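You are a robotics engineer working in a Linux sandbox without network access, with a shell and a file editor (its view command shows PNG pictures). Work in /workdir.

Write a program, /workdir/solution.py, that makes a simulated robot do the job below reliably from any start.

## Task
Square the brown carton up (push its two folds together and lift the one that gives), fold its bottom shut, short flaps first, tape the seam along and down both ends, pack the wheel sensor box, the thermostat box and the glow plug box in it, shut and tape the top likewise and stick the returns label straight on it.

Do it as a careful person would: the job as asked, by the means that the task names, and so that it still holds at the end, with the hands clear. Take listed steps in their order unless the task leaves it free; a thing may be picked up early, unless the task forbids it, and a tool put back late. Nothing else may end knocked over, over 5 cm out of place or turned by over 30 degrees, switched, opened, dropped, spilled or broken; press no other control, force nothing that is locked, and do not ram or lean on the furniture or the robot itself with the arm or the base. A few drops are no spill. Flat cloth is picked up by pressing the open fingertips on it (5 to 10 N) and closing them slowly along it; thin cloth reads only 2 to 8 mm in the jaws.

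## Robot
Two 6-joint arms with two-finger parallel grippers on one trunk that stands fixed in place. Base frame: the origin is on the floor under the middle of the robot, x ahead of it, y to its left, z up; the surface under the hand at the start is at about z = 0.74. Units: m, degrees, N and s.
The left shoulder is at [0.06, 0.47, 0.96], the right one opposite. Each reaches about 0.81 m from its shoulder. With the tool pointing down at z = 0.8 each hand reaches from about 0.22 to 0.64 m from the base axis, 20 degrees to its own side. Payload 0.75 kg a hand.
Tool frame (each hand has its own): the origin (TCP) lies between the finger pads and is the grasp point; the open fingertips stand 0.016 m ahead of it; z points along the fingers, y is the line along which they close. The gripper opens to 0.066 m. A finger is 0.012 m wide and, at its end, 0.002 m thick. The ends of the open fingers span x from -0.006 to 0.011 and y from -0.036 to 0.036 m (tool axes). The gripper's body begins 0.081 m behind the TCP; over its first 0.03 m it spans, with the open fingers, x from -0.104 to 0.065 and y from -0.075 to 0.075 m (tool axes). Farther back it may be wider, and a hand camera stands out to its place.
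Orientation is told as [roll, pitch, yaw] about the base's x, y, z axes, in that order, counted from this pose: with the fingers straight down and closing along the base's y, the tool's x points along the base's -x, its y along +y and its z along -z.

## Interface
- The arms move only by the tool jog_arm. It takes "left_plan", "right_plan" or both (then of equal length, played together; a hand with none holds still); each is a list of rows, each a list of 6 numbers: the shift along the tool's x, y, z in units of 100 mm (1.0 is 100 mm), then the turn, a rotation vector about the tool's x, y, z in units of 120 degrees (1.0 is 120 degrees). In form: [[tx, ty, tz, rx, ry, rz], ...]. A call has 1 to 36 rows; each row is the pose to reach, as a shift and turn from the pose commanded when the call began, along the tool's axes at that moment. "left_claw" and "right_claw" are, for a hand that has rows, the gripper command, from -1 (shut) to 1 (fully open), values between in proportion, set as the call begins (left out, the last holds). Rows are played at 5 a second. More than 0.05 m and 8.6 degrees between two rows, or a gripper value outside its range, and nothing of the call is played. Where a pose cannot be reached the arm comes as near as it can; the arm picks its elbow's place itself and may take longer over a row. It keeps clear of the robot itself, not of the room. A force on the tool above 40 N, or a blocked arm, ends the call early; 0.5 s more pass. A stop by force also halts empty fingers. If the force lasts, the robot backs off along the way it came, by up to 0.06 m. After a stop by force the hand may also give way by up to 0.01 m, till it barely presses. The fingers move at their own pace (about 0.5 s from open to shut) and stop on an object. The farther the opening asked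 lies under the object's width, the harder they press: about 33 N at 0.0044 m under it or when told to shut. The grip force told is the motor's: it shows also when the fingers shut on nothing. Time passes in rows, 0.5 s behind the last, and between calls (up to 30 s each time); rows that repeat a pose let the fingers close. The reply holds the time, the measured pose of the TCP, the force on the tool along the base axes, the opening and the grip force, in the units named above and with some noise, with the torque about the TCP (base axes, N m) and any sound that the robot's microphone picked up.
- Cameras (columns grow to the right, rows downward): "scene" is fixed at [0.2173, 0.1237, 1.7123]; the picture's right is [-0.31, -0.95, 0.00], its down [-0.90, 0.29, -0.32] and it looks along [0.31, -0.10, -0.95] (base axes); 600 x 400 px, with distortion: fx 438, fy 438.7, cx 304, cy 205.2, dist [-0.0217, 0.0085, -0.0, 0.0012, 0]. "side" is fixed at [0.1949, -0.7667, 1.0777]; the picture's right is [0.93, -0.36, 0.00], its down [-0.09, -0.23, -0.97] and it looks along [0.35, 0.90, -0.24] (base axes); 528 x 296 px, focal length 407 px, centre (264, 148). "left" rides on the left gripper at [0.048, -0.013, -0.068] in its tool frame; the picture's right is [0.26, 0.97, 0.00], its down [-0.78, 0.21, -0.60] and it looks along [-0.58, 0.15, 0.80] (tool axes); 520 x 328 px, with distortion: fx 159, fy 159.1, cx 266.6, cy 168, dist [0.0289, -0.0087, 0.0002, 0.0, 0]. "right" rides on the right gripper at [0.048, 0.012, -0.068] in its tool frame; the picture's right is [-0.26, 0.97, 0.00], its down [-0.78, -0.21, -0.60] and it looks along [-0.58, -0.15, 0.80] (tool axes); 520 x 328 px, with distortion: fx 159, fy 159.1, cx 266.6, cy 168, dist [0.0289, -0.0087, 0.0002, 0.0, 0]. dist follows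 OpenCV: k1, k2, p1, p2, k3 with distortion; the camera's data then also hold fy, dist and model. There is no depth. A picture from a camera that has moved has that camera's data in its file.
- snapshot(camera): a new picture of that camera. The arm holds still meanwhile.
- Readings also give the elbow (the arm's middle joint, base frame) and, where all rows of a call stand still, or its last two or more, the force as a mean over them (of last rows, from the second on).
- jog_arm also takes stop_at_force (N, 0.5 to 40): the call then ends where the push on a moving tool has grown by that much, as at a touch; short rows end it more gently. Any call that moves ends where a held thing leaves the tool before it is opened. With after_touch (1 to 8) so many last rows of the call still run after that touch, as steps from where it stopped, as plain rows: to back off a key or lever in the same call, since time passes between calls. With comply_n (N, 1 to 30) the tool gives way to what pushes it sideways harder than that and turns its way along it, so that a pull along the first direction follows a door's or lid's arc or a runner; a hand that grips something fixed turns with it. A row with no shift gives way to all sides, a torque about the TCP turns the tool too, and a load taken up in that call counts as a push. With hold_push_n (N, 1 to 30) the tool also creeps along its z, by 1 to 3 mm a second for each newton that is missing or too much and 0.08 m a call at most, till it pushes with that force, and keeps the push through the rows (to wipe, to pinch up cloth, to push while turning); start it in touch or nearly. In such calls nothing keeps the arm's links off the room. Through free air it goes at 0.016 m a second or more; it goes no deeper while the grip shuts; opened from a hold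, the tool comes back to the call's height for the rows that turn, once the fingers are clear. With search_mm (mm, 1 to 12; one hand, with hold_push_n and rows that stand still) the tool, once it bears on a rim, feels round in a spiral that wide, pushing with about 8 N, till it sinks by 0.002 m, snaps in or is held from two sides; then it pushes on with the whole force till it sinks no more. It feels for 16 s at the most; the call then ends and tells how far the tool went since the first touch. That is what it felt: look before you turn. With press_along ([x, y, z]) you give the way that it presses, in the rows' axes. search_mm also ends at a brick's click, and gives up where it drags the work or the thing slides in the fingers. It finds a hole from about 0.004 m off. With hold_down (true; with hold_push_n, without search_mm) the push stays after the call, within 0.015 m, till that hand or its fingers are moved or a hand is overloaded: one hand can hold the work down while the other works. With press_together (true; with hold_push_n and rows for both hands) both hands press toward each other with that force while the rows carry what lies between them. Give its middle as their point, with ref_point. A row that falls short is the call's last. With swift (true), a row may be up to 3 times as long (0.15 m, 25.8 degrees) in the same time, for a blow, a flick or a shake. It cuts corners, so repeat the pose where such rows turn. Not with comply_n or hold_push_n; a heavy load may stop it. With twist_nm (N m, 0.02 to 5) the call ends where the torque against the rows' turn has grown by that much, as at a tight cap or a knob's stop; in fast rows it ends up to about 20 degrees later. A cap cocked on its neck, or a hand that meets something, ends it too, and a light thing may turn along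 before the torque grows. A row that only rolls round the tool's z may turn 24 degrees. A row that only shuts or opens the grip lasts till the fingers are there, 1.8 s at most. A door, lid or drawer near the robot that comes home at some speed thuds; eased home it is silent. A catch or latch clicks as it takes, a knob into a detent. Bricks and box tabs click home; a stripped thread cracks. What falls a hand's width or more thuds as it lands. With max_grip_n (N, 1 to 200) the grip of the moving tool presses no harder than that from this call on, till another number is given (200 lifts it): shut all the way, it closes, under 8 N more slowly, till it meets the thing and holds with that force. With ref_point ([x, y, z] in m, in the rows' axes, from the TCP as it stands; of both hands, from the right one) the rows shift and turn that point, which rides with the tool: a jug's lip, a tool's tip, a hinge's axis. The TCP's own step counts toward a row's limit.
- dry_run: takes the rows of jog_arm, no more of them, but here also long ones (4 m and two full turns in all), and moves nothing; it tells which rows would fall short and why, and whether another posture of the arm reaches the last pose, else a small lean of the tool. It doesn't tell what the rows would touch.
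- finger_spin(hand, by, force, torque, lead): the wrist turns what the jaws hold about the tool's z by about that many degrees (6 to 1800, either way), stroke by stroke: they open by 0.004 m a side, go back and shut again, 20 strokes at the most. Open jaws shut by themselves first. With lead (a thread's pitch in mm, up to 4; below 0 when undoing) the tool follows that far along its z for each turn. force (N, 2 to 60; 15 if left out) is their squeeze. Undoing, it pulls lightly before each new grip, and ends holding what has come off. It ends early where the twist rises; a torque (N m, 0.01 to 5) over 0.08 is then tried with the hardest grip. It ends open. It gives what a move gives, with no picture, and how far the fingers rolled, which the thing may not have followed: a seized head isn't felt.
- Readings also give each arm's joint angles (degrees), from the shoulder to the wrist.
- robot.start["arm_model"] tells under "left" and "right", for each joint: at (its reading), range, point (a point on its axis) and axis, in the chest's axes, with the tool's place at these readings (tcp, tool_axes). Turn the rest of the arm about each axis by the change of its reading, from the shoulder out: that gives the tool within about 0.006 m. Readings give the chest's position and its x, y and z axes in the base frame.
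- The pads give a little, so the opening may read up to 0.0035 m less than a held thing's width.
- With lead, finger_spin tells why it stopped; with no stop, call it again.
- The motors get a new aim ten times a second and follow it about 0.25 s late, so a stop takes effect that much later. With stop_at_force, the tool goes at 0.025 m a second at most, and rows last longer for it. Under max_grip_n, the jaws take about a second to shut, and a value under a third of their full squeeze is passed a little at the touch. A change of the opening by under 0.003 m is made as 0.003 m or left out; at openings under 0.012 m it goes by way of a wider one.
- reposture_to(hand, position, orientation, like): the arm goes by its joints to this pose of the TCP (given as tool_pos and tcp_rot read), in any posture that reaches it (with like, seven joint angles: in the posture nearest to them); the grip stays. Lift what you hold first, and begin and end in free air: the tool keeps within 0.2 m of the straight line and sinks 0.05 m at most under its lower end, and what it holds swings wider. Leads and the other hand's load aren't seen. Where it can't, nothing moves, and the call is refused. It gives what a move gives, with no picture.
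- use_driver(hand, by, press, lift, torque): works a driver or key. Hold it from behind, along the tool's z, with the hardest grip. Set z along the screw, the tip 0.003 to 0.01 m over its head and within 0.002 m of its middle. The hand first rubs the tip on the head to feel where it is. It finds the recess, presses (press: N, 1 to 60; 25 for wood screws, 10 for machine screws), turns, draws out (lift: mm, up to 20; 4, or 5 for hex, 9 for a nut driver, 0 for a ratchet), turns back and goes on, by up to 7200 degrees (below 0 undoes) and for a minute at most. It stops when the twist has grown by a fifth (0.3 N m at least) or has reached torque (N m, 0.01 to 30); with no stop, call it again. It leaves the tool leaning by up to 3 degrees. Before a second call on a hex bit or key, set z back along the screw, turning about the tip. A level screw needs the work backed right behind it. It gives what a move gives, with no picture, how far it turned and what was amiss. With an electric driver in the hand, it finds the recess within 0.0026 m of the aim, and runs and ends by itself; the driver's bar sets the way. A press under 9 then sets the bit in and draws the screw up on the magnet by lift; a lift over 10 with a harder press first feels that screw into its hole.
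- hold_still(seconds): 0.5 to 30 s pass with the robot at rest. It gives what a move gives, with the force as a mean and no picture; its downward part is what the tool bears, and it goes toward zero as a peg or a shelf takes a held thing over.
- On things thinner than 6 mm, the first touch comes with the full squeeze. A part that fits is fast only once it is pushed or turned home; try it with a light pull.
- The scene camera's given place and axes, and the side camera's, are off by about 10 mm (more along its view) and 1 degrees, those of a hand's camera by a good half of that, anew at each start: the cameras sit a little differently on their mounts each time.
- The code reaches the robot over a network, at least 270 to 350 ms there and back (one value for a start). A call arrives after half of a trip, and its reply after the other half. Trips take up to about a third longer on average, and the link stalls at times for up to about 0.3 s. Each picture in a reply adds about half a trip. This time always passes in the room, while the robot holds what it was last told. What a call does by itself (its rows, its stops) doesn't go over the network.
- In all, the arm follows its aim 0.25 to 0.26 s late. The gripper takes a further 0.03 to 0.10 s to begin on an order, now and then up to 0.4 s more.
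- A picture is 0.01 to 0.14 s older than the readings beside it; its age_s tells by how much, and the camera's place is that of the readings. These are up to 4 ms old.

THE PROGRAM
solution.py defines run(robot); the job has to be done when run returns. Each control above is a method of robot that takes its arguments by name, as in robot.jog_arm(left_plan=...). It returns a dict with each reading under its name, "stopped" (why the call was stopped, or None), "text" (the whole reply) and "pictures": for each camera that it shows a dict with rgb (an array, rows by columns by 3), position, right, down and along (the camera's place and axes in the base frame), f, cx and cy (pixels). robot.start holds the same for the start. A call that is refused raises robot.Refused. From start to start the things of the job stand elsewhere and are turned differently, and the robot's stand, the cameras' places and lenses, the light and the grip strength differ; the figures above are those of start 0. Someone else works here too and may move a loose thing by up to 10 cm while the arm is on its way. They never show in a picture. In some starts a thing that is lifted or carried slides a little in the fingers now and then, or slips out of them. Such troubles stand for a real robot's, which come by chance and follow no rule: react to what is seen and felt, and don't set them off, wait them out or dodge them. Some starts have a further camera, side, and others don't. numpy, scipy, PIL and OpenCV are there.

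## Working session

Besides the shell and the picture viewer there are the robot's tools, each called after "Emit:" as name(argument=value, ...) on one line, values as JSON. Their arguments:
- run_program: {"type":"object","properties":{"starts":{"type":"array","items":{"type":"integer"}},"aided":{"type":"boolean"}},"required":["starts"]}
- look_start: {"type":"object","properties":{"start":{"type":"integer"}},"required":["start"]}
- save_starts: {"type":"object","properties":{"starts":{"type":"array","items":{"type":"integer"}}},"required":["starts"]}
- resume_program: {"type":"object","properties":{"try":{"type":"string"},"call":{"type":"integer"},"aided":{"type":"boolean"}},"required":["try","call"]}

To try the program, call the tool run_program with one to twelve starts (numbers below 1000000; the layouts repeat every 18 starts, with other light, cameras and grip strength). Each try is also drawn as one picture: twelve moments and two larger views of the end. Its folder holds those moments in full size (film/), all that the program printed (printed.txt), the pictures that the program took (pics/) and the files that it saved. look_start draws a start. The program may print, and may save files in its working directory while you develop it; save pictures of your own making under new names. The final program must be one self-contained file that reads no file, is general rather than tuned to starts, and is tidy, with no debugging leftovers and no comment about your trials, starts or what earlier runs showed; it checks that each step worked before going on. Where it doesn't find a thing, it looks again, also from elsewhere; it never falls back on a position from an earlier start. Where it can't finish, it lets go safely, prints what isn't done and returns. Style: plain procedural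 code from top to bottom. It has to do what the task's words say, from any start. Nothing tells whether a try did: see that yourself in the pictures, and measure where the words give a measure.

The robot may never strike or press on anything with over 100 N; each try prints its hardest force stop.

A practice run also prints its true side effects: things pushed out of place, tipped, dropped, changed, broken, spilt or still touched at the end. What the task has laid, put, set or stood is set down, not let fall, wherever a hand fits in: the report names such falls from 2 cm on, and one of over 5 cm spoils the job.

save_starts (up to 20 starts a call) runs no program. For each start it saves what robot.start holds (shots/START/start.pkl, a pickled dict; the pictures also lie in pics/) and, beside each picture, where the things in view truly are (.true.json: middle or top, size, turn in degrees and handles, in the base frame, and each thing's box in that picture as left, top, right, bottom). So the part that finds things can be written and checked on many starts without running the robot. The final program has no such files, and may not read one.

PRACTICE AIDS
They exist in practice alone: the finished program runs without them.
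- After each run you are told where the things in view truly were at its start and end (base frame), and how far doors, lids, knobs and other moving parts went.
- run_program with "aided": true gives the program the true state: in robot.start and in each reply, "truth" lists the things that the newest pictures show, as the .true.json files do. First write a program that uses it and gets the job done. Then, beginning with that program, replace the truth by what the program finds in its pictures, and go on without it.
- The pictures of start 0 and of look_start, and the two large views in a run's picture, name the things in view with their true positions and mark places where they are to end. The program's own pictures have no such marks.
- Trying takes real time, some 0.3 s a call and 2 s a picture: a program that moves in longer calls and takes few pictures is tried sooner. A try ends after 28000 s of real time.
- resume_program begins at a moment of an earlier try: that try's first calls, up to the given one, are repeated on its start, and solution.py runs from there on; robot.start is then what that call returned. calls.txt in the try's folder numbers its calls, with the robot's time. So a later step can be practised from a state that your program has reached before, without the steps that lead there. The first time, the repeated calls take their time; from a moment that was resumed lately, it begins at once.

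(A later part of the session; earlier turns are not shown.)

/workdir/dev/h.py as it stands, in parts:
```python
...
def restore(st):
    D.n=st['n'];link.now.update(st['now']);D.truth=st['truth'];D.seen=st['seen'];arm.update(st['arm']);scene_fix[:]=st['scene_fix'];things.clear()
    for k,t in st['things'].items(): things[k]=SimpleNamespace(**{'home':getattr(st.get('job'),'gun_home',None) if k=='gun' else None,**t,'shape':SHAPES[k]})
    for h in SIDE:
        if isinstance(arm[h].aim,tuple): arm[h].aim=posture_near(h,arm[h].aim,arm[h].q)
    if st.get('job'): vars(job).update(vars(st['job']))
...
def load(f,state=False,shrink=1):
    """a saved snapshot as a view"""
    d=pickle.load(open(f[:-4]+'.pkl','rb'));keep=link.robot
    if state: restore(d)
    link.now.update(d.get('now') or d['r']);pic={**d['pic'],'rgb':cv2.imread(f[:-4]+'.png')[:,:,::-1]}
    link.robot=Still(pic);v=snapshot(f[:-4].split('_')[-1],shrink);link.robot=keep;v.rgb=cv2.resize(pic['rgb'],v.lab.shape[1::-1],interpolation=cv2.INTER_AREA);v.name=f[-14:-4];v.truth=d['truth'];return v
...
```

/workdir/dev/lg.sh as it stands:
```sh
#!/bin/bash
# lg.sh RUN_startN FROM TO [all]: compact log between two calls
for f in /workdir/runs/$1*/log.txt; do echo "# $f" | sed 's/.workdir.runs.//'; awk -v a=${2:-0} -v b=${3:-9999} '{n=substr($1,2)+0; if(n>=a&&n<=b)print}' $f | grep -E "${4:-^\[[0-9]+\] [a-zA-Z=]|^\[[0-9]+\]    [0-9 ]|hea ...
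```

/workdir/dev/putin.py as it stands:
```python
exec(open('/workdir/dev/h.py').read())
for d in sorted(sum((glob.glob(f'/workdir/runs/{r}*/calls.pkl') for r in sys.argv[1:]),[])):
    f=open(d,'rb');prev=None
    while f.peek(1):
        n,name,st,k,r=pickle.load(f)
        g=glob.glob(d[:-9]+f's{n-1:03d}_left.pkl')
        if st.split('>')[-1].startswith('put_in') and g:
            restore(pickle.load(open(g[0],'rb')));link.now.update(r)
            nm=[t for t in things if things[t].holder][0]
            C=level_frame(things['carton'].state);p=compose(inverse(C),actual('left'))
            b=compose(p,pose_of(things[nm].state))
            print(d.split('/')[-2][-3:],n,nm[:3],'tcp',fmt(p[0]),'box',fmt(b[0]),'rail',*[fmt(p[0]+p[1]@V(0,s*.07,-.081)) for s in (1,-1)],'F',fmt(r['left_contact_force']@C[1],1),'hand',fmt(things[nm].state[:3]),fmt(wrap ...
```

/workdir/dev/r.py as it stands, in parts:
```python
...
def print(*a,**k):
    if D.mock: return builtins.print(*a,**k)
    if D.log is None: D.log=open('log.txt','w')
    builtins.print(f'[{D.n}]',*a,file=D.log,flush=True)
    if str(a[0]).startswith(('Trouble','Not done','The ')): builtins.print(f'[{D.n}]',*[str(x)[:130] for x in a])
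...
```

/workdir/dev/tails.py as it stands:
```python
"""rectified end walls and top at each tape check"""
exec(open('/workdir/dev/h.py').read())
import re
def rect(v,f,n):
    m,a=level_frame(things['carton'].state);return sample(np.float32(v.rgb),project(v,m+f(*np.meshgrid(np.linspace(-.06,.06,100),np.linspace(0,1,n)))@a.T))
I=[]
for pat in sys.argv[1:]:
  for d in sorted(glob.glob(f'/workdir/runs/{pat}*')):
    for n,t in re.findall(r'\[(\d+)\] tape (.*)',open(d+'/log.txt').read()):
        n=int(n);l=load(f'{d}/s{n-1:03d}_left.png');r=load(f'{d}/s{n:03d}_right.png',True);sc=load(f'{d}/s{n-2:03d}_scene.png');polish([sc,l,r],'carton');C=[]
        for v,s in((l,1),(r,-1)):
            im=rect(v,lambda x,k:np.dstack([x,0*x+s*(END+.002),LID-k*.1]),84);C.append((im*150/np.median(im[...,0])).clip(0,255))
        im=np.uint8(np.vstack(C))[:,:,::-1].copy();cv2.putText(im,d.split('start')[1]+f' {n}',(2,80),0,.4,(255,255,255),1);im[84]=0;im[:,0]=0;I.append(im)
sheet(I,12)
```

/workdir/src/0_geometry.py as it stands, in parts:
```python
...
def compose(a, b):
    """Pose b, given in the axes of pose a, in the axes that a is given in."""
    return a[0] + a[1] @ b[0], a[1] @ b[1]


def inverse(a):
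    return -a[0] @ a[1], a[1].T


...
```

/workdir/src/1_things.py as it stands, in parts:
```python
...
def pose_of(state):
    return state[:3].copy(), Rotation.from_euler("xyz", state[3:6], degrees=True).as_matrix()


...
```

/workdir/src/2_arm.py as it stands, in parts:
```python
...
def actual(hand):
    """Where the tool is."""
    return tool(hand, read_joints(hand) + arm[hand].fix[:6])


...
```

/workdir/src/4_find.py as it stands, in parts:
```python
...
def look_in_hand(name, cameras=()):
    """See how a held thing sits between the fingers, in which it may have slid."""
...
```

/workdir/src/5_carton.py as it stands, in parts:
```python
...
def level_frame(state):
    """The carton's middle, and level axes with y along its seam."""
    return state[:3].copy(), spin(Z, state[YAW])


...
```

Emit:
run_program(starts=[217,219,220,221,227,229,231,232,233], aided=true)

```text
start 217: the program ran to its end; ended at 1745 s after 681 calls; force stops 0; side effects: none; picture: runs/097_start217/film.png
truly, at the start (base frame, m): wheel sensor box middle [0.369, 0.326, 0.758], turned -115.0 degrees; brown carton inside top [0.435, 0.065, 0.828], turned -90.0 degrees; thermostat box middle [0.508, 0.246, 0.76], turned 143.0 degrees; glow plug box middle [0.58, 0.343, 0.754], turned -174.0 degrees; returns label middle [0.405, -0.33, 0.815], turned -90.0 degrees; brown carton back bottom flap middle [0.386, -0.105, 0.752], turned to 0.0 degrees (shut 90.0, open 0.0); brown carton right bottom flap middle [0.39, -0.14, 0.745], turned to -0.0 degrees (shut 90.0, open 0.0); brown carton front bottom flap middle [0.386, 0.065, 0.742], turned to 0.0 degrees (shut 90.0, open 0.0); brown carton back wall middle [0.48, -0.105, 0.752], turned to 178.0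 degrees (shut 90.0, open 0.0); brown carton left bottom flap middle [0.39, 0.1, 0.749], turned to 0.0 degrees (shut 90.0, open 0.0); brown carton left wall middle [0.48, 0.1, 0.749], turned to 2.0 degrees (shut 90.0, open 0.0); label feeder middle [0.431, -0.33, 0.777], turned -90.0 degrees; brown carton back top flap middle [0.574, -0.105, 0.752], turned to 0.0 degrees (shut 90.0, open 0.0); brown carton left top flap middle [0.57, 0.1, 0.749], turned to 0.0 degrees (shut 90.0, open 0.0); brown carton front top flap middle [0.574, 0.065, 0.742], turned to 0.0 degrees (shut 90.0, open 0.0)
truly, at the end (base frame, m): brown carton middle [0.521, 0.0, 0.792], turned -56.0 degrees; returns label middle [0.417, -0.075, 0.845], turned -147.0 degrees; label feeder middle [0.431, -0.33, 0.777], turned -90.0 degrees; red tape gun middle [0.614, -0.442, 0.769], turned -98.0 degrees; brown carton back wall middle [0.381, -0.103, 0.792], turned to 92.1 degrees (shut 90.0, open 0.0)
truly, parts that move: brown carton back bottom flap turns from 90 (shut) to 0 (open) degrees: 0 at the start, -0.6 to 90.3 on the way, 90 at the end; brown carton right bottom flap turns from 90 (shut) to 0 (open) degrees: -0 at the start, -0.4 to 146.5 on the way, 89.7 at the end; brown carton front bottom flap turns from 90 (shut) to 0 (open) degrees: 0 at the start, -1.3 to 90.3 on the way, 90 at the end; brown carton back wall turns from 90 (shut) to 0 (open) degrees: 178 at the start, 45 to 178 on the way, 92.1 at the end; brown carton left bottom flap turns from 90 (shut) to 0 (open) degrees: 0 at the start, -0.6 to 152.2 on the way, 89.7 at the end; brown carton left wall turns from 90 (shut) to 0 (open) degrees: 2 at the start, 2 to 135 on the way, 87.9 at the end; brown carton back top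 flap turns from 90 (shut) to 0 (open) degrees: 0 at the start, -3.7 to 90.3 on the way, 90.2 at the end; brown carton left top flap turns from 90 (shut) to 0 (open) degrees: 0 at the start, -0.6 to 150.4 on the way, 91.4 at the end
[55] Trouble while finding the things: the cameras do not agree on where the things are.
[488] Trouble while shutting and taping the top: the tape does not lie all along the seam and down both ends.
[565] Trouble while shutting and taping the top: the tape does not lie all along the seam and down both ends.
[681] The carton is packed, taped and labelled.

start 219: the program ran to its end; ended at 318 s after 158 calls; force stops 0; side effects: none; picture: runs/097_start219/film.png
truly, at the start (base frame, m): brown carton middle [0.342, 0.123, 0.742], turned -70.0 degrees; wheel sensor box middle [0.54, 0.288, 0.758], turned -61.0 degrees; brown carton inside top [0.3, 0.108, 0.828], turned -70.0 degrees; thermostat box middle [0.281, 0.35, 0.76], turned -110.0 degrees; glow plug box middle [0.496, 0.391, 0.754], turned 172.0 degrees; returns label middle [0.279, -0.364, 0.815], turned -80.0 degrees; brown carton back wall middle [0.399, -0.037, 0.752], turned to 178.0 degrees (shut 90.0, open 0.0); brown carton back bottom flap middle [0.311, -0.068, 0.752], turned to 0.0 degrees (shut 90.0, open 0.0); brown carton right wall middle [0.411, -0.07, 0.745], turned to 2.0 degrees (shut 90.0, open 0.0); brown carton back top flap middle [0.488, -0.006, 0.752], turned to 0.0 degrees (shut 90.0, open 0.0); brown carton right top flap middle [0.496, -0.04, 0.745], turned to -0.0 degrees (shut 90.0, open 0.0); brown carton front bottom flap middle [0.254, 0.092, 0.742], turned to 0.0 degrees (shut 90.0, open 0.0); brown carton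 left bottom flap middle [0.246, 0.126, 0.749], turned to 0.0 degrees (shut 90.0, open 0.0); brown carton left wall middle [0.33, 0.156, 0.749], turned to 2.0 degrees (shut 90.0, open 0.0); brown carton front top flap middle [0.431, 0.154, 0.742], turned to 0.0 degrees (shut 90.0, open 0.0); brown carton left top flap middle [0.415, 0.186, 0.749], turned to 0.0 degrees (shut 90.0, open 0.0)
truly, at the end (base frame, m): wheel sensor box middle [0.572, 0.309, 0.758], turned -37.0 degrees; brown carton inside top [0.436, 0.127, 0.828], turned -88.0 degrees; thermostat box middle [0.281, 0.35, 0.76], turned -110.0 degrees; glow plug box middle [0.496, 0.391, 0.754], turned 172.0 degrees; returns label middle [0.279, -0.364, 0.815], turned -80.0 degrees; label feeder middle [0.304, -0.359, 0.777], turned -80.0 degrees; red tape gun middle [0.583, -0.432, 0.769], turned -98.0 degrees; brown carton left bottom flap middle [0.39, 0.16, 0.749], turned to 0.0 degrees (shut 90.0, open 0.0)
truly, parts that move: brown carton back wall turns from 90 (shut) to 0 (open) degrees: 178 at the start, 178 to 178 on the way, 178 at the end; brown carton back bottom flap turns from 90 (shut) to 0 (open) degrees: 0 at the start, 0 to 0 on the way, 0 at the end; brown carton right wall turns from 90 (shut) to 0 (open) degrees: 2 at the start, 2 to 2 on the way, 2 at the end; brown carton back top flap turns from 90 (shut) to 0 (open) degrees: 0 at the start, 0 to 0 on the way, 0 at the end; brown carton right top flap turns from 90 (shut) to 0 (open) degrees: -0 at the start, -0 to -0 on the way, -0 at the end; brown carton front bottom flap turns from 90 (shut) to 0 (open) degrees: 0 at the start, 0 to 0.1 on the way, 0.1 at the end; brown carton left bottom flap turns from 90 (shut) to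 0 (open) degrees: 0 at the start, 0 to 0 on the way, 0 at the end; brown carton left wall turns from 90 (shut) to 0 (open) degrees: 2 at the start, 2 to 2 on the way, 2 at the end
[87] Trouble while squaring the carton: there is no room to square the carton.
[121] Trouble while squaring the carton: there is no room to square the carton.
[155] Trouble while squaring the carton: there is no room to square the carton.
[158] Not done: squaring the carton, standing it bottom up, folding the bottom's short flaps, shutting and taping the bottom, turning the carton o

start 220: the program ran to its end; ended at 1236 s after 466 calls; force stops 0; side effects: none; picture: runs/097_start220/film.png
truly, at the start (base frame, m): brown carton middle [0.48, 0.065, 0.742], turned -90.0 degrees; wheel sensor box middle [0.359, 0.312, 0.758], turned -43.0 degrees; brown carton inside top [0.435, 0.065, 0.828], turned -90.0 degrees; thermostat box middle [0.645, 0.322, 0.76], turned -175.0 degrees; glow plug box middle [0.538, 0.305, 0.754], turned 118.0 degrees; returns label middle [0.405, -0.33, 0.815], turned -90.0 degrees; brown carton back bottom flap middle [0.386, -0.105, 0.752], turned to 0.0 degrees (shut 90.0, open 0.0); brown carton front bottom flap middle [0.386, 0.065, 0.742], turned to 0.0 degrees (shut 90.0, open 0.0); brown carton left bottom flap middle [0.39, 0.1, 0.749], turned to 0.0 degrees (shut 90.0, open 0.0); brown carton right bottom flap middle [0.39, -0.14, 0.745], turned to -0.0 degrees (shut 90.0, open 0.0); brown carton left wall middle [0.48, 0.1, 0.749], turned to 2.0 degrees (shut 90.0, open 0.0); brown carton back wall middle [0.48, -0.105, 0.752], turned to 178.0 degrees (shut 90.0, open 0.0); brown carton left top flap middle [0.57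, 0.1, 0.749], turned to 0.0 degrees (shut 90.0, open 0.0); brown carton back top flap middle [0.574, -0.105, 0.752], turned to 0.0 degrees (shut 90.0, open 0.0); brown carton front top flap middle [0.574, 0.065, 0.742], turned to 0.0 degrees (shut 90.0, open 0.0); label feeder middle [0.431, -0.33, 0.777], turned -90.0 degrees
truly, at the end (base frame, m): brown carton middle [0.501, 0.003, 0.792], turned -52.0 degrees; wheel sensor box middle [0.388, -0.085, 0.765], turned -52.0 degrees; brown carton inside top [0.433, -0.05, 0.748], turned -52.0 degrees; thermostat box middle [0.482, -0.027, 0.766], turned 128.0 degrees; glow plug box middle [0.431, -0.052, 0.761], turned 128.0 degrees; returns label middle [0.401, -0.077, 0.845], turned -142.0 degrees; label feeder middle [0.431, -0.33, 0.777], turned -90.0 degrees; brown carton back wall middle [0.368, -0.108, 0.792], turned to 92.2 degrees (shut 90.0, open 0.0); brown carton back top flap middle [0.402, -0.082, 0.843], turned to 90.2 degrees (shut 90.0, open 0.0); red tape gun middle [0.623, -0.429, 0.769], turned -98.0 degrees
truly, parts that move: brown carton back bottom flap turns from 90 (shut) to 0 (open) degrees: 0 at the start, -0.7 to 90.3 on the way, 90 at the end; brown carton front bottom flap turns from 90 (shut) to 0 (open) degrees: 0 at the start, -1.1 to 90.3 on the way, 90 at the end; brown carton left bottom flap turns from 90 (shut) to 0 (open) degrees: 0 at the start, -0.4 to 153.4 on the way, 89.7 at the end; brown carton right bottom flap turns from 90 (shut) to 0 (open) degrees: -0 at the start, -0.8 to 146.6 on the way, 89.7 at the end; brown carton left wall turns from 90 (shut) to 0 (open) degrees: 2 at the start, 2 to 135 on the way, 87.8 at the end; brown carton back wall turns from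 90 (shut) to 0 (open) degrees: 178 at the start, 45 to 178 on the way, 92.2 at the end; brown carton left top flap turns from 90 (shut) to 0 (open) degrees: 0 at the start, -0.5 to 152.8 on the way, 93.1 at the end; brown carton back top flap turns from 90 (shut) to 0 (open) degrees: 0 at the start, -3.6 to 90.3 on the way, 90.2 at the end
[466] The carton is packed, taped and labelled.

start 221: the program ran to its end; ended at 1484 s after 557 calls; force stops 0; side effects: none; picture: runs/097_start221/film.png
truly, at the start (base frame, m): brown carton middle [0.48, 0.065, 0.742], turned -90.0 degrees; wheel sensor box middle [0.377, 0.348, 0.758], turned -92.0 degrees; brown carton inside top [0.435, 0.065, 0.828], turned -90.0 degrees; thermostat box middle [0.494, 0.237, 0.76], turned -141.0 degrees; glow plug box middle [0.607, 0.357, 0.754], turned -140.0 degrees; returns label middle [0.405, -0.33, 0.815], turned -90.0 degrees; brown carton left bottom flap middle [0.39, 0.1, 0.749], turned to 0.0 degrees (shut 90.0, open 0.0); brown carton back bottom flap middle [0.386, -0.105, 0.752], turned to 0.0 degrees (shut 90.0, open 0.0); brown carton left wall middle [0.48, 0.1, 0.749], turned to 2.0 degrees (shut 90.0, open 0.0); brown carton front bottom flap middle [0.386, 0.065, 0.742], turned to 0.0 degrees (shut 90.0, open 0.0); brown carton right bottom flap middle [0.39, -0.14, 0.745], turned to -0.0 degrees (shut 90.0, open 0.0); brown carton back wall middle [0.48, -0.105, 0.752], turned to 178.0 degrees (shut 90.0, open 0.0); brown carton left top flap middle [0.57, 0.1, 0.749], turned to 0.0 degrees (shut 90.0, open 0.0); brown carton front top flap middle [0.574, 0.065, 0.742], turned to 0.0 degrees (shut 90.0, open 0.0); brown carton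 back top flap middle [0.574, -0.105, 0.752], turned to 0.0 degrees (shut 90.0, open 0.0); label feeder middle [0.431, -0.33, 0.777], turned -90.0 degrees
truly, at the end (base frame, m): brown carton middle [0.515, 0.0, 0.792], turned -57.0 degrees; returns label middle [0.405, -0.077, 0.845], turned -149.0 degrees; label feeder middle [0.431, -0.33, 0.777], turned -90.0 degrees
truly, parts that move: brown carton left bottom flap turns from 90 (shut) to 0 (open) degrees: 0 at the start, -0.8 to 153.2 on the way, 89.7 at the end; brown carton back bottom flap turns from 90 (shut) to 0 (open) degrees: 0 at the start, -0.1 to 90.3 on the way, 90 at the end; brown carton left wall turns from 90 (shut) to 0 (open) degrees: 2 at the start, 2 to 135 on the way, 87.8 at the end; brown carton front bottom flap turns from 90 (shut) to 0 (open) degrees: 0 at the start, 0 to 90.3 on the way, 90 at the end; brown carton right bottom flap turns from 90 (shut) to 0 (open) degrees: -0 at the start, -2.2 to 146.6 on the way, 89.7 at the end; brown carton back wall turns from 90 (shut) to 0 (open) degrees: 178 at the start, 45 to 178 on the way, 92.2 at the end; brown carton left top flap turns from 90 (shut) to 0 (open) degrees: 0 at the start, -1 to 151.7 on the way, 92.3 at the end; brown carton front top flap turns from 90 (shut) to 0 (open) degrees: 0 at the start, -1.7 to 90.3 on the way, 90.2 at the end
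[441] Trouble while shutting and taping the top: the tape does not lie all along the seam and down both ends.
[557] The carton is packed, taped and labelled.

start 227: the program ran to its end; ended at 1287 s after 483 calls; force stops 0; side effects: none; picture: runs/097_start227/film.png
truly, at the start (base frame, m): brown carton middle [0.383, 0.058, 0.742], turned -67.0 degrees; wheel sensor box middle [0.275, 0.307, 0.758], turned -81.0 degrees; brown carton inside top [0.342, 0.041, 0.828], turned -67.0 degrees; thermostat box middle [0.401, 0.259, 0.76], turned -73.0 degrees; glow plug box middle [0.406, 0.43, 0.754], turned 145.0 degrees; returns label middle [0.309, -0.347, 0.815], turned -80.0 degrees; brown carton back bottom flap middle [0.362, -0.135, 0.752], turned to 0.0 degrees (shut 90.0, open 0.0); brown carton back wall middle [0.449, -0.099, 0.752], turned to 178.0 degrees (shut 90.0, open 0.0); brown carton front bottom flap middle [0.296, 0.022, 0.742], turned to 0.0 degrees (shut 90.0, open 0.0); brown carton right bottom flap middle [0.379, -0.166, 0.745], turned to -0.0 degrees (shut 90.0, open 0.0); brown carton left bottom flap middle [0.286, 0.056, 0.749], turned to 0.0 degrees (shut 90.0, open 0.0); brown carton left wall middle [0.369, 0.09, 0.749], turned to 2.0 degrees (shut 90.0, open 0.0); brown carton back top flap middle [0.535, -0.062, 0.752], turned to 0.0 degrees (shut 90.0, open 0.0); brown carton front top flap middle [0.469, 0.094, 0.742], turned to 0.0 degrees (shut 90.0, open 0.0); brown carton left top flap middle [0.452, 0.125, 0.749], turned to 0.0 degrees (shut 90.0, open 0.0); label feeder middle [0.335, -0.343, 0.777], turned -80.0 degrees
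truly, at the end (base frame, m): brown carton middle [0.507, 0.005, 0.792], turned -54.0 degrees; wheel sensor box middle [0.394, -0.079, 0.765], turned -54.0 degrees; brown carton inside top [0.437, -0.046, 0.748], turned -54.0 degrees; thermostat box middle [0.483, -0.018, 0.765], turned -54.0 degrees; glow plug box middle [0.436, -0.049, 0.761], turned 127.0 degrees; returns label middle [0.404, -0.075, 0.845], turned -145.0 degrees; label feeder middle [0.335, -0.343, 0.777], turned -80.0 degrees; red tape gun middle [0.496, -0.426, 0.769], turned -94.0 degrees; brown carton back wall middle [0.37, -0.103, 0.792], turned to 92.2 degrees (shut 90.0, open 0.0)
truly, parts that move: brown carton back bottom flap turns from 90 (shut) to 0 (open) degrees: 0 at the start, -0.5 to 90.3 on the way, 90 at the end; brown carton back wall turns from 90 (shut) to 0 (open) degrees: 178 at the start, 45 to 178 on the way, 92.2 at the end; brown carton front bottom flap turns from 90 (shut) to 0 (open) degrees: 0 at the start, -0.3 to 90.3 on the way, 90 at the end; brown carton right bottom flap turns from 90 (shut) to 0 (open) degrees: -0 at the start, -0 to 146.9 on the way, 89.7 at the end; brown carton left bottom flap turns from 90 (shut) to 0 (open) degrees: 0 at the start, -1.2 to 152.4 on the way, 89.7 at the end; brown carton left wall turns from 90 (shut) to 0 (open) degrees: 2 at the start, 2 to 135 on the way, 87.8 at the end; brown carton back top flap turns from 90 (shut) to 0 (open) degrees: 0 at the start, -3.1 to 90.3 on the way, 90.2 at the end; brown carton front top flap turns from 90 (shut) to 0 (open) degrees: 0 at the start, 0 to 90.3 on the way, 90.2 at the end
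[483] The carton is packed, taped and labelled.

start 229: the program ran to its end; ended at 1310 s after 507 calls; force stops 0; side effects: none; picture: runs/097_start229/film.png
truly, at the start (base frame, m): wheel sensor box middle [0.371, 0.366, 0.758], turned -170.0 degrees; brown carton inside top [0.435, 0.065, 0.828], turned -90.0 degrees; thermostat box middle [0.494, 0.252, 0.76], turned -161.0 degrees; glow plug box middle [0.635, 0.346, 0.754], turned -85.0 degrees; returns label middle [0.405, -0.33, 0.815], turned -90.0 degrees; brown carton left bottom flap middle [0.39, 0.1, 0.749], turned to 0.0 degrees (shut 90.0, open 0.0); brown carton left wall middle [0.48, 0.1, 0.749], turned to 2.0 degrees (shut 90.0, open 0.0); brown carton front bottom flap middle [0.386, 0.065, 0.742], turned to 0.0 degrees (shut 90.0, open 0.0); brown carton back bottom flap middle [0.386, -0.105, 0.752], turned to 0.0 degrees (shut 90.0, open 0.0); brown carton left top flap middle [0.57, 0.1, 0.749], turned to 0.0 degrees (shut 90.0, open 0.0); brown carton front top flap middle [0.574, 0.065, 0.742], turned to 0.0 degrees (shut 90.0, open 0.0); brown carton back wall middle [0.48, -0.105, 0.752], turned to 178.0 degrees (shut 90.0, open 0.0); brown carton back top flap middle [0.574, -0.105, 0.752], turned to 0.0 degrees (shut 90.0, open 0.0); label feeder middle [0.431, -0.33, 0.777], turned -90.0 degrees
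truly, at the end (base frame, m): brown carton middle [0.5, 0.0, 0.792], turned -53.0 degrees; thermostat box middle [0.477, -0.026, 0.765], turned 127.0 degrees; glow plug box middle [0.431, -0.055, 0.761], turned -54.0 degrees; returns label middle [0.398, -0.083, 0.845], turned -143.0 degrees; label feeder middle [0.431, -0.33, 0.777], turned -90.0 degrees; brown carton back wall middle [0.366, -0.111, 0.792], turned to 92.2 degrees (shut 90.0, open 0.0); brown carton back top flap middle [0.4, -0.084, 0.843], turned to 90.2 degrees (shut 90.0, open 0.0)
truly, parts that move: brown carton left bottom flap turns from 90 (shut) to 0 (open) degrees: 0 at the start, -3 to 152.7 on the way, 89.8 at the end; brown carton left wall turns from 90 (shut) to 0 (open) degrees: 2 at the start, 2 to 135 on the way, 87.8 at the end; brown carton front bottom flap turns from 90 (shut) to 0 (open) degrees: 0 at the start, -0.1 to 90.3 on the way, 90 at the end; brown carton back bottom flap turns from 90 (shut) to 0 (open) degrees: 0 at the start, 0 to 90.3 on the way, 90 at the end; brown carton left top flap turns from 90 (shut) to 0 (open) degrees: 0 at the start, -0.2 to 152 on the way, 92.5 at the end; brown carton front top flap turns from 90 (shut) to 0 (open) degrees: 0 at the start, 0 to 90.3 on the way, 90.2 at the end; brown carton back wall turns from 90 (shut) to 0 (open) degrees: 178 at the start, 45 to 178 on the way, 92.2 at the end; brown carton back top flap turns from 90 (shut) to 0 (open) degrees: 0 at the start, -2.8 to 90.3 on the way, 90.2 at the end
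[347] Trouble while packing the glow plug box: the left hand got no proper grip.
[507] The carton is packed, taped and labelled.

start 231: the program ran to its end; ended at 1334 s after 494 calls; force stops 0; side effects: none; picture: runs/097_start231/film.png
truly, at the start (base frame, m): brown carton middle [0.48, 0.065, 0.742], turned -90.0 degrees; wheel sensor box middle [0.404, 0.362, 0.758], turned 173.0 degrees; brown carton inside top [0.435, 0.065, 0.828], turned -90.0 degrees; thermostat box middle [0.462, 0.237, 0.76], turned 87.0 degrees; glow plug box middle [0.627, 0.277, 0.754], turned -83.0 degrees; returns label middle [0.405, -0.33, 0.815], turned -90.0 degrees; brown carton back bottom flap middle [0.386, -0.105, 0.752], turned to 0.0 degrees (shut 90.0, open 0.0); brown carton left bottom flap middle [0.39, 0.1, 0.749], turned to 0.0 degrees (shut 90.0, open 0.0); brown carton left wall middle [0.48, 0.1, 0.749], turned to 2.0 degrees (shut 90.0, open 0.0); brown carton front bottom flap middle [0.386, 0.065, 0.742], turned to 0.0 degrees (shut 90.0, open 0.0); brown carton back wall middle [0.48, -0.105, 0.752], turned to 178.0 degrees (shut 90.0, open 0.0); brown carton left top flap middle [0.57, 0.1, 0.749], turned to 0.0 degrees (shut 90.0, open 0.0); label feeder middle [0.431, -0.33, 0.777], turned -90.0 degrees; brown carton front top flap middle [0.574, 0.065, 0.742], turned to 0.0 degrees (shut 90.0, open 0.0); brown carton back top flap middle [0.574, -0.105, 0.752], turned to 0.0 degrees (shut 90.0, open 0.0); brown carton right top flap middle [0.57, -0.14, 0.745], turned to -0.0 degrees (shut 90.0, open 0.0)
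truly, at the end (base frame, m): brown carton middle [0.505, -0.011, 0.792], turned -56.0 degrees; wheel sensor box middle [0.39, -0.093, 0.765], turned 122.0 degrees; brown carton inside top [0.433, -0.059, 0.748], turned -56.0 degrees; thermostat box middle [0.476, -0.029, 0.765], turned 124.0 degrees; glow plug box middle [0.432, -0.06, 0.761], turned -59.0 degrees; returns label middle [0.4, -0.085, 0.845], turned -147.0 degrees; label feeder middle [0.431, -0.33, 0.777], turned -90.0 degrees; brown carton back wall middle [0.364, -0.112, 0.792], turned to 92.2 degrees (shut 90.0, open 0.0); brown carton back top flap middle [0.4, -0.088, 0.843], turned to 90.2 degrees (shut 90.0, open 0.0)
truly, parts that move: brown carton back bottom flap turns from 90 (shut) to 0 (open) degrees: 0 at the start, 0 to 90.3 on the way, 90 at the end; brown carton left bottom flap turns from 90 (shut) to 0 (open) degrees: 0 at the start, -0.6 to 153.1 on the way, 89.7 at the end; brown carton left wall turns from 90 (shut) to 0 (open) degrees: 2 at the start, 2 to 135 on the way, 87.8 at the end; brown carton front bottom flap turns from 90 (shut) to 0 (open) degrees: 0 at the start, 0 to 90.3 on the way, 90 at the end; brown carton back wall turns from 90 (shut) to 0 (open) degrees: 178 at the start, 45 to 178 on the way, 92.2 at the end; brown carton left top flap turns from 90 (shut) to 0 (open) degrees: 0 at the start, -0.1 to 153 on the way, 93.1 at the end; brown carton front top flap turns from 90 (shut) to 0 (open) degrees: 0 at the start, -0.7 to 90.3 on the way, 90.2 at the end; brown carton back top flap turns from 90 (shut) to 0 (open) degrees: 0 at the start, -3.1 to 90.3 on the way, 90.2 at the end
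[494] The carton is packed, taped and labelled.

start 232: the program ran to its end; ended at 1306 s after 471 calls; force stops 0; side effects: none; picture: runs/097_start232/film.png
truly, at the start (base frame, m): wheel sensor box middle [0.377, 0.229, 0.758], turned 0.0 degrees; brown carton inside top [0.435, 0.065, 0.828], turned -90.0 degrees; thermostat box middle [0.437, 0.324, 0.76], turned -152.0 degrees; glow plug box middle [0.59, 0.281, 0.754], turned -174.0 degrees; returns label middle [0.405, -0.33, 0.815], turned -90.0 degrees; brown carton left bottom flap middle [0.39, 0.1, 0.749], turned to 0.0 degrees (shut 90.0, open 0.0); brown carton back bottom flap middle [0.386, -0.105, 0.752], turned to 0.0 degrees (shut 90.0, open 0.0); brown carton front bottom flap middle [0.386, 0.065, 0.742], turned to 0.0 degrees (shut 90.0, open 0.0); brown carton left wall middle [0.48, 0.1, 0.749], turned to 2.0 degrees (shut 90.0, open 0.0); brown carton back wall middle [0.48, -0.105, 0.752], turned to 178.0 degrees (shut 90.0, open 0.0); brown carton left top flap middle [0.57, 0.1, 0.749], turned to 0.0 degrees (shut 90.0, open 0.0); brown carton front top flap middle [0.574, 0.065, 0.742], turned to 0.0 degrees (shut 90.0, open 0.0); brown carton back top flap middle [0.574, -0.105, 0.752], turned to 0.0 degrees (shut 90.0, open 0.0); label feeder middle [0.431, -0.33, 0.777], turned -90.0 degrees; brown carton right top flap middle [0.57, -0.14, 0.745], turned to -0.0 degrees (shut 90.0, open 0.0)
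truly, at the end (base frame, m): brown carton middle [0.502, -0.005, 0.792], turned -55.0 degrees; wheel sensor box middle [0.387, -0.094, 0.765], turned -56.0 degrees; brown carton inside top [0.431, -0.054, 0.748], turned -55.0 degrees; thermostat box middle [0.482, -0.026, 0.765], turned 125.0 degrees; glow plug box middle [0.432, -0.06, 0.761], turned 124.0 degrees; returns label middle [0.396, -0.083, 0.845], turned -149.0 degrees; label feeder middle [0.431, -0.33, 0.777], turned -90.0 degrees; brown carton back wall middle [0.363, -0.108, 0.792], turned to 92.2 degrees (shut 90.0, open 0.0); brown carton back top flap middle [0.399, -0.084, 0.843], turned to 90.2 degrees (shut 90.0, open 0.0)
truly, parts that move: brown carton left bottom flap turns from 90 (shut) to 0 (open) degrees: 0 at the start, -1.1 to 152.7 on the way, 89.7 at the end; brown carton back bottom flap turns from 90 (shut) to 0 (open) degrees: 0 at the start, -0.6 to 90.3 on the way, 90 at the end; brown carton front bottom flap turns from 90 (shut) to 0 (open) degrees: 0 at the start, -2 to 90.3 on the way, 90 at the end; brown carton left wall turns from 90 (shut) to 0 (open) degrees: 2 at the start, 2 to 135 on the way, 87.8 at the end; brown carton back wall turns from 90 (shut) to 0 (open) degrees: 178 at the start, 45 to 178 on the way, 92.2 at the end; brown carton left top flap turns from 90 (shut) to 0 (open) degrees: 0 at the start, -1.3 to 151.8 on the way, 92.3 at the end; brown carton front top flap turns from 90 (shut) to 0 (open) degrees: 0 at the start, -0.3 to 90.3 on the way, 90.2 at the end; brown carton back top flap turns from 90 (shut) to 0 (open) degrees: 0 at the start, -3 to 90.3 on the way, 90.2 at the end
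[471] The carton is packed, taped and labelled.

start 233: the program ran to its end; ended at 1308 s after 485 calls; force stops 1, the hardest at 51 N; side effects: none; picture: runs/097_start233/film.png
truly, at the start (base frame, m): brown carton middle [0.48, 0.065, 0.742], turned -90.0 degrees; wheel sensor box middle [0.37, 0.302, 0.758], turned 10.0 degrees; brown carton inside top [0.435, 0.065, 0.828], turned -90.0 degrees; thermostat box middle [0.47, 0.275, 0.76], turned -96.0 degrees; glow plug box middle [0.594, 0.353, 0.754], turned 111.0 degrees; returns label middle [0.405, -0.33, 0.815], turned -90.0 degrees; brown carton back bottom flap middle [0.386, -0.105, 0.752], turned to 0.0 degrees (shut 90.0, open 0.0); brown carton right bottom flap middle [0.39, -0.14, 0.745], turned to -0.0 degrees (shut 90.0, open 0.0); brown carton back wall middle [0.48, -0.105, 0.752], turned to 178.0 degrees (shut 90.0, open 0.0); brown carton front bottom flap middle [0.386, 0.065, 0.742], turned to 0.0 degrees (shut 90.0, open 0.0); brown carton left bottom flap middle [0.39, 0.1, 0.749], turned to 0.0 degrees (shut 90.0, open 0.0); brown carton left wall middle [0.48, 0.1, 0.749], turned to 2.0 degrees (shut 90.0, open 0.0); brown carton back top flap middle [0.574, -0.105, 0.752], turned to 0.0 degrees (shut 90.0, open 0.0); brown carton left top flap middle [0.57, 0.1, 0.749], turned to 0.0 degrees (shut 90.0, open 0.0); label feeder middle [0.431, -0.33, 0.777], turned -90.0 degrees; brown carton front top flap middle [0.574, 0.065, 0.742], turned to 0.0 degrees (shut 90.0, open 0.0)
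truly, at the end (base frame, m): brown carton middle [0.511, 0.006, 0.792], turned -56.0 degrees; wheel sensor box middle [0.396, -0.076, 0.765], turned -56.0 degrees; returns label middle [0.407, -0.068, 0.845], turned -146.0 degrees; label feeder middle [0.431, -0.33, 0.777], turned -90.0 degrees; brown carton back wall middle [0.371, -0.096, 0.792], turned to 92.0 degrees (shut 90.0, open 0.0); red tape gun middle [0.621, -0.408, 0.769], turned -99.0 degrees
truly, parts that move: brown carton back bottom flap turns from 90 (shut) to 0 (open) degrees: 0 at the start, 0 to 90.3 on the way, 90 at the end; brown carton right bottom flap turns from 90 (shut) to 0 (open) degrees: -0 at the start, -0 to 147.2 on the way, 89.8 at the end; brown carton back wall turns from 90 (shut) to 0 (open) degrees: 178 at the start, 45 to 178 on the way, 92 at the end; brown carton front bottom flap turns from 90 (shut) to 0 (open) degrees: 0 at the start, 0 to 90.3 on the way, 90 at the end; brown carton left bottom flap turns from 90 (shut) to 0 (open) degrees: 0 at the start, -0.7 to 151.7 on the way, 89.8 at the end; brown carton left wall turns from 90 (shut) to 0 (open) degrees: 2 at the start, 2 to 135 on the way, 88 at the end; brown carton back top flap turns from 90 (shut) to 0 (open) degrees: 0 at the start, -3.2 to 90.3 on the way, 90.2 at the end; brown carton left top flap turns from 90 (shut) to 0 (open) degrees: 0 at the start, -0.2 to 143.7 on the way, 89.9 at the end
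[269] Trouble while packing the wheel sensor box: stopped in row 8 (left hand): the force on the tool passed its limit at 51 N (the read
[485] The carton is packed, taped and labelled.
```

```bash
cd /workdir; for s in 217 221; do echo $s $(grep -h "^\[[0-9]*\] tape" runs/097_start$s/log.txt | sed 's/np.float64//g'); done; dev/lg.sh 097_start233 258 280 . | cut -c1-150 | head -12; python3 dev/putin.py 097_start233; python3 dev/tails.py 097_start217 097_start221
```

```text
217 [255] tape [(1.0), (1.0), (1.0)] [484] tape [(0.0), (1.0), (1.0)] [561] tape [(0.0), (1.0), (1.0)] [638] tape [(1.0), (1.0), (1.0)]
221 [199] tape [(1.0), (1.0), (1.0)] [437] tape [(0.0), (1.0), (1.0)] [515] tape [(1.0), (1.0), (1.0)]
# 097_start233/log.txt
[258] carton s 0.78 (434,-48,792) 0 360 36 88 1/0/-1/1 | true (432,-48,792) 0 360 36 88 1/0/1/1
[259] . pack:185>rest:390>travel:355>swing:181 rF=(5,1,1) o=29.8
[260] wheel sensor s 0.84 (373,303,758) 10 | true-est (-3,-1,0) yaw -0 tilt 0
[261] . pack:190>take_box:58>set_jaws:362 lF=(2,-2,-3) o=65.7
[262] . pack:190>take_box:58>travel:355>swing:181 lF=(6,-5,-3) o=65.7
[264] wheel sensor ls 0.85 (373,303,758) 10 | true-est (-3,-1,0) yaw -0 tilt 0
[265] . pack:190>take_box:62 lF=(-0,0,7) o=65.9 stopped in row 8 (left hand): the force on the tool passed its limit at 51 N (the readings are from af
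[265] raised at pack:190>take_box:62
[265] == cp t265 t=695
[269] state (434,-48,792) 0 360 36 88 1/0/-1/1 | true (432,-48,792) 0 360 36 88 1/?/1/1
[269] Trouble while packing the wheel sensor: stopped in row 8 (left hand): the force on the tool passed its limit at 51 N (the readings are from afte
233 286 whe tcp (-28,6,-4) box (-31,7,-15) rail (62,33,48) (-72,33,90) F (1,-4,2) hand (5,0,10) (0,-20,0)
233 309 the tcp (30,2,-1) box (34,3,-14) rail (73,31,92) (-60,30,50) F (-1,-4,1) hand (5,-0,12) (-0,-20,0)
233 351 glo tcp (-2,2,-3) box (-2,1,-18) rail (68,29,74) (-72,29,74) F (-0,-2,2) hand (4,0,15) (0,-20,0)
```

View /workdir/v/a.png

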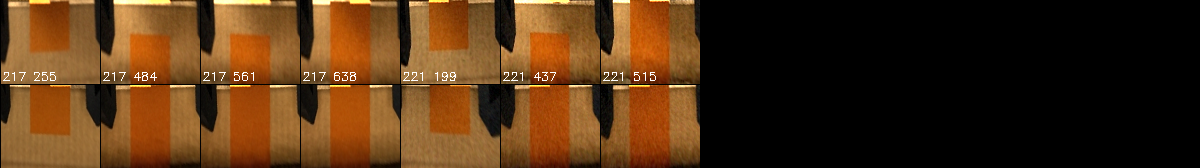

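```bash
cd /workdir && cat > dev/wall3.py <<'EOF'
"""roller position (rigid-grip estimate) and moment at each call on the second wall"""
exec(open('/workdir/dev/h.py').read())
for d in sorted(sum((glob.glob(f'/workdir/runs/{r}*/calls.pkl') for r in sys.argv[1:]),[])):
    f=open(d,'rb');L=None
    while f.peek(1):
        n,name,st,k,r=pickle.load(f)
        g=glob.glob(d[:-9]+f's{n-1:03d}_scene.pkl')
        if 'draw_tape' in st and g:
            nxt=[x for x in sorted(glob.glob(d[:-9]+'s*.pkl')) if int(x.split('/')[-1][1:4])>n][0]
            restore(pickle.load(open(g[0],'rb')));vs=[load(d[:-9]+f's{n-2:03d}_right.png',shrink=2),load(g[0][:-3]+'png')]
            keep=snapshot;it=iter(vs);snapshot=lambda *a:next(it);look_in_hand('gun',['scene']);snapshot=keep
            L=[d.split('/')[-2][-3:],n,'B' if things['carton'].state[PITCH]==180 else 'T',f"g{r['right_finger_force']:.0f}"]
        if L and 'right_plan' in k and 'draw_tape' in st:
            link.now.update(r);C=level_frame(things['carton'].state);p=compose(compose(inverse(C),actual('right')),pose_of(things['gun'].state))
            h=''.join(w[0] for l in r['text'].split('\n') if l.startswith('heard') for w in l[7:].split(', '))
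            L.append(f"[{(p[0][1]-WALL-ROLLER)*1e3:.0f},{(p[0][2]-LID)*1e3:.0f} p{np.degrees(np.arcsin(p[1][2,0])):.0f} M{(r['right_moment']@C[1])[0]*100:.0f} o{r['right_opening']*1e3:.1f}{h}]")
        elif L: print(*L[:4],*L[5:-2]);L=None
EOF
python3 dev/wall3.py 097_start217 097_start221 097_start220 097_start229 | cut -c1-330
```

```text
217 232 B g23 [4,-24 p30 M34 o21.8] [-29,-15 p16 M94 o25.7r] [-36,-20 p24 M60 o25.7] [-41,-27 p34 M77 o25.7s]
217 461 T g23 [5,-22 p30 M34 o22.0] [-28,-4 p15 M76 o26.4srsrsr] [-35,-13 p24 M69 o26.4sr] [21,-30 p60 M14 o25.3]
217 538 T g23 [4,-23 p30 M30 o21.8] [-29,-2 p15 M73 o26.4sr] [-36,-9 p23 M56 o26.4] [-42,-14 p33 M69 o26.4s]
217 615 T g23 [4,-22 p30 M31 o21.8] [-28,-3 p15 M72 o26.0r] [-35,-12 p24 M68 o26.0sr] [24,4 p61 M17 o25.3]
220 179 B g20 [2,-24 p30 M33 o21.8] [-30,-13 p14 M92 o26.7r] [-38,-17 p24 M64 o26.7] [-44,-23 p33 M72 o26.7s]
220 401 T g21 [7,-21 p31 M35 o21.8] [-30,-3 p14 M97 o26.9rsr] [-37,-10 p23 M60 o27.1] [-43,-16 p33 M69 o27.1s]
221 175 B g27 [3,-24 p30 M30 o21.9] [-24,-20 p17 M85 o23.6rr] [-28,-26 p27 M80 o23.6] [-32,-31 p37 M80 o23.6] [-33,-32 p44 M82 o23.7s]
221 413 T g27 [5,-24 p30 M30 o21.9] [-24,-17 p17 M70 o24.6srsr] [-30,-17 p27 M61 o24.8] [-34,-20 p36 M58 o24.8s] [24,25 p62 M16 o24.1]
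221 491 T g27 [4,-23 p30 M36 o21.9] [-25,-11 p17 M72 o24.6r] [-30,-17 p27 M70 o24.6] [-34,-22 p37 M79 o24.6s] [24,23 p62 M16 o24.1]
229 199 B g33 [3,-24 p30 M33 o21.8] [-17,-32 p21 M85 o23.5r] [-21,-37 p31 M69 o23.5] [-24,-40 p40 M62 o23.5s]
229 443 T g32 [5,-23 p30 M32 o21.8] [-17,-21 p22 M86 o23.8rr] [-22,-27 p31 M63 o23.8srsr]
```

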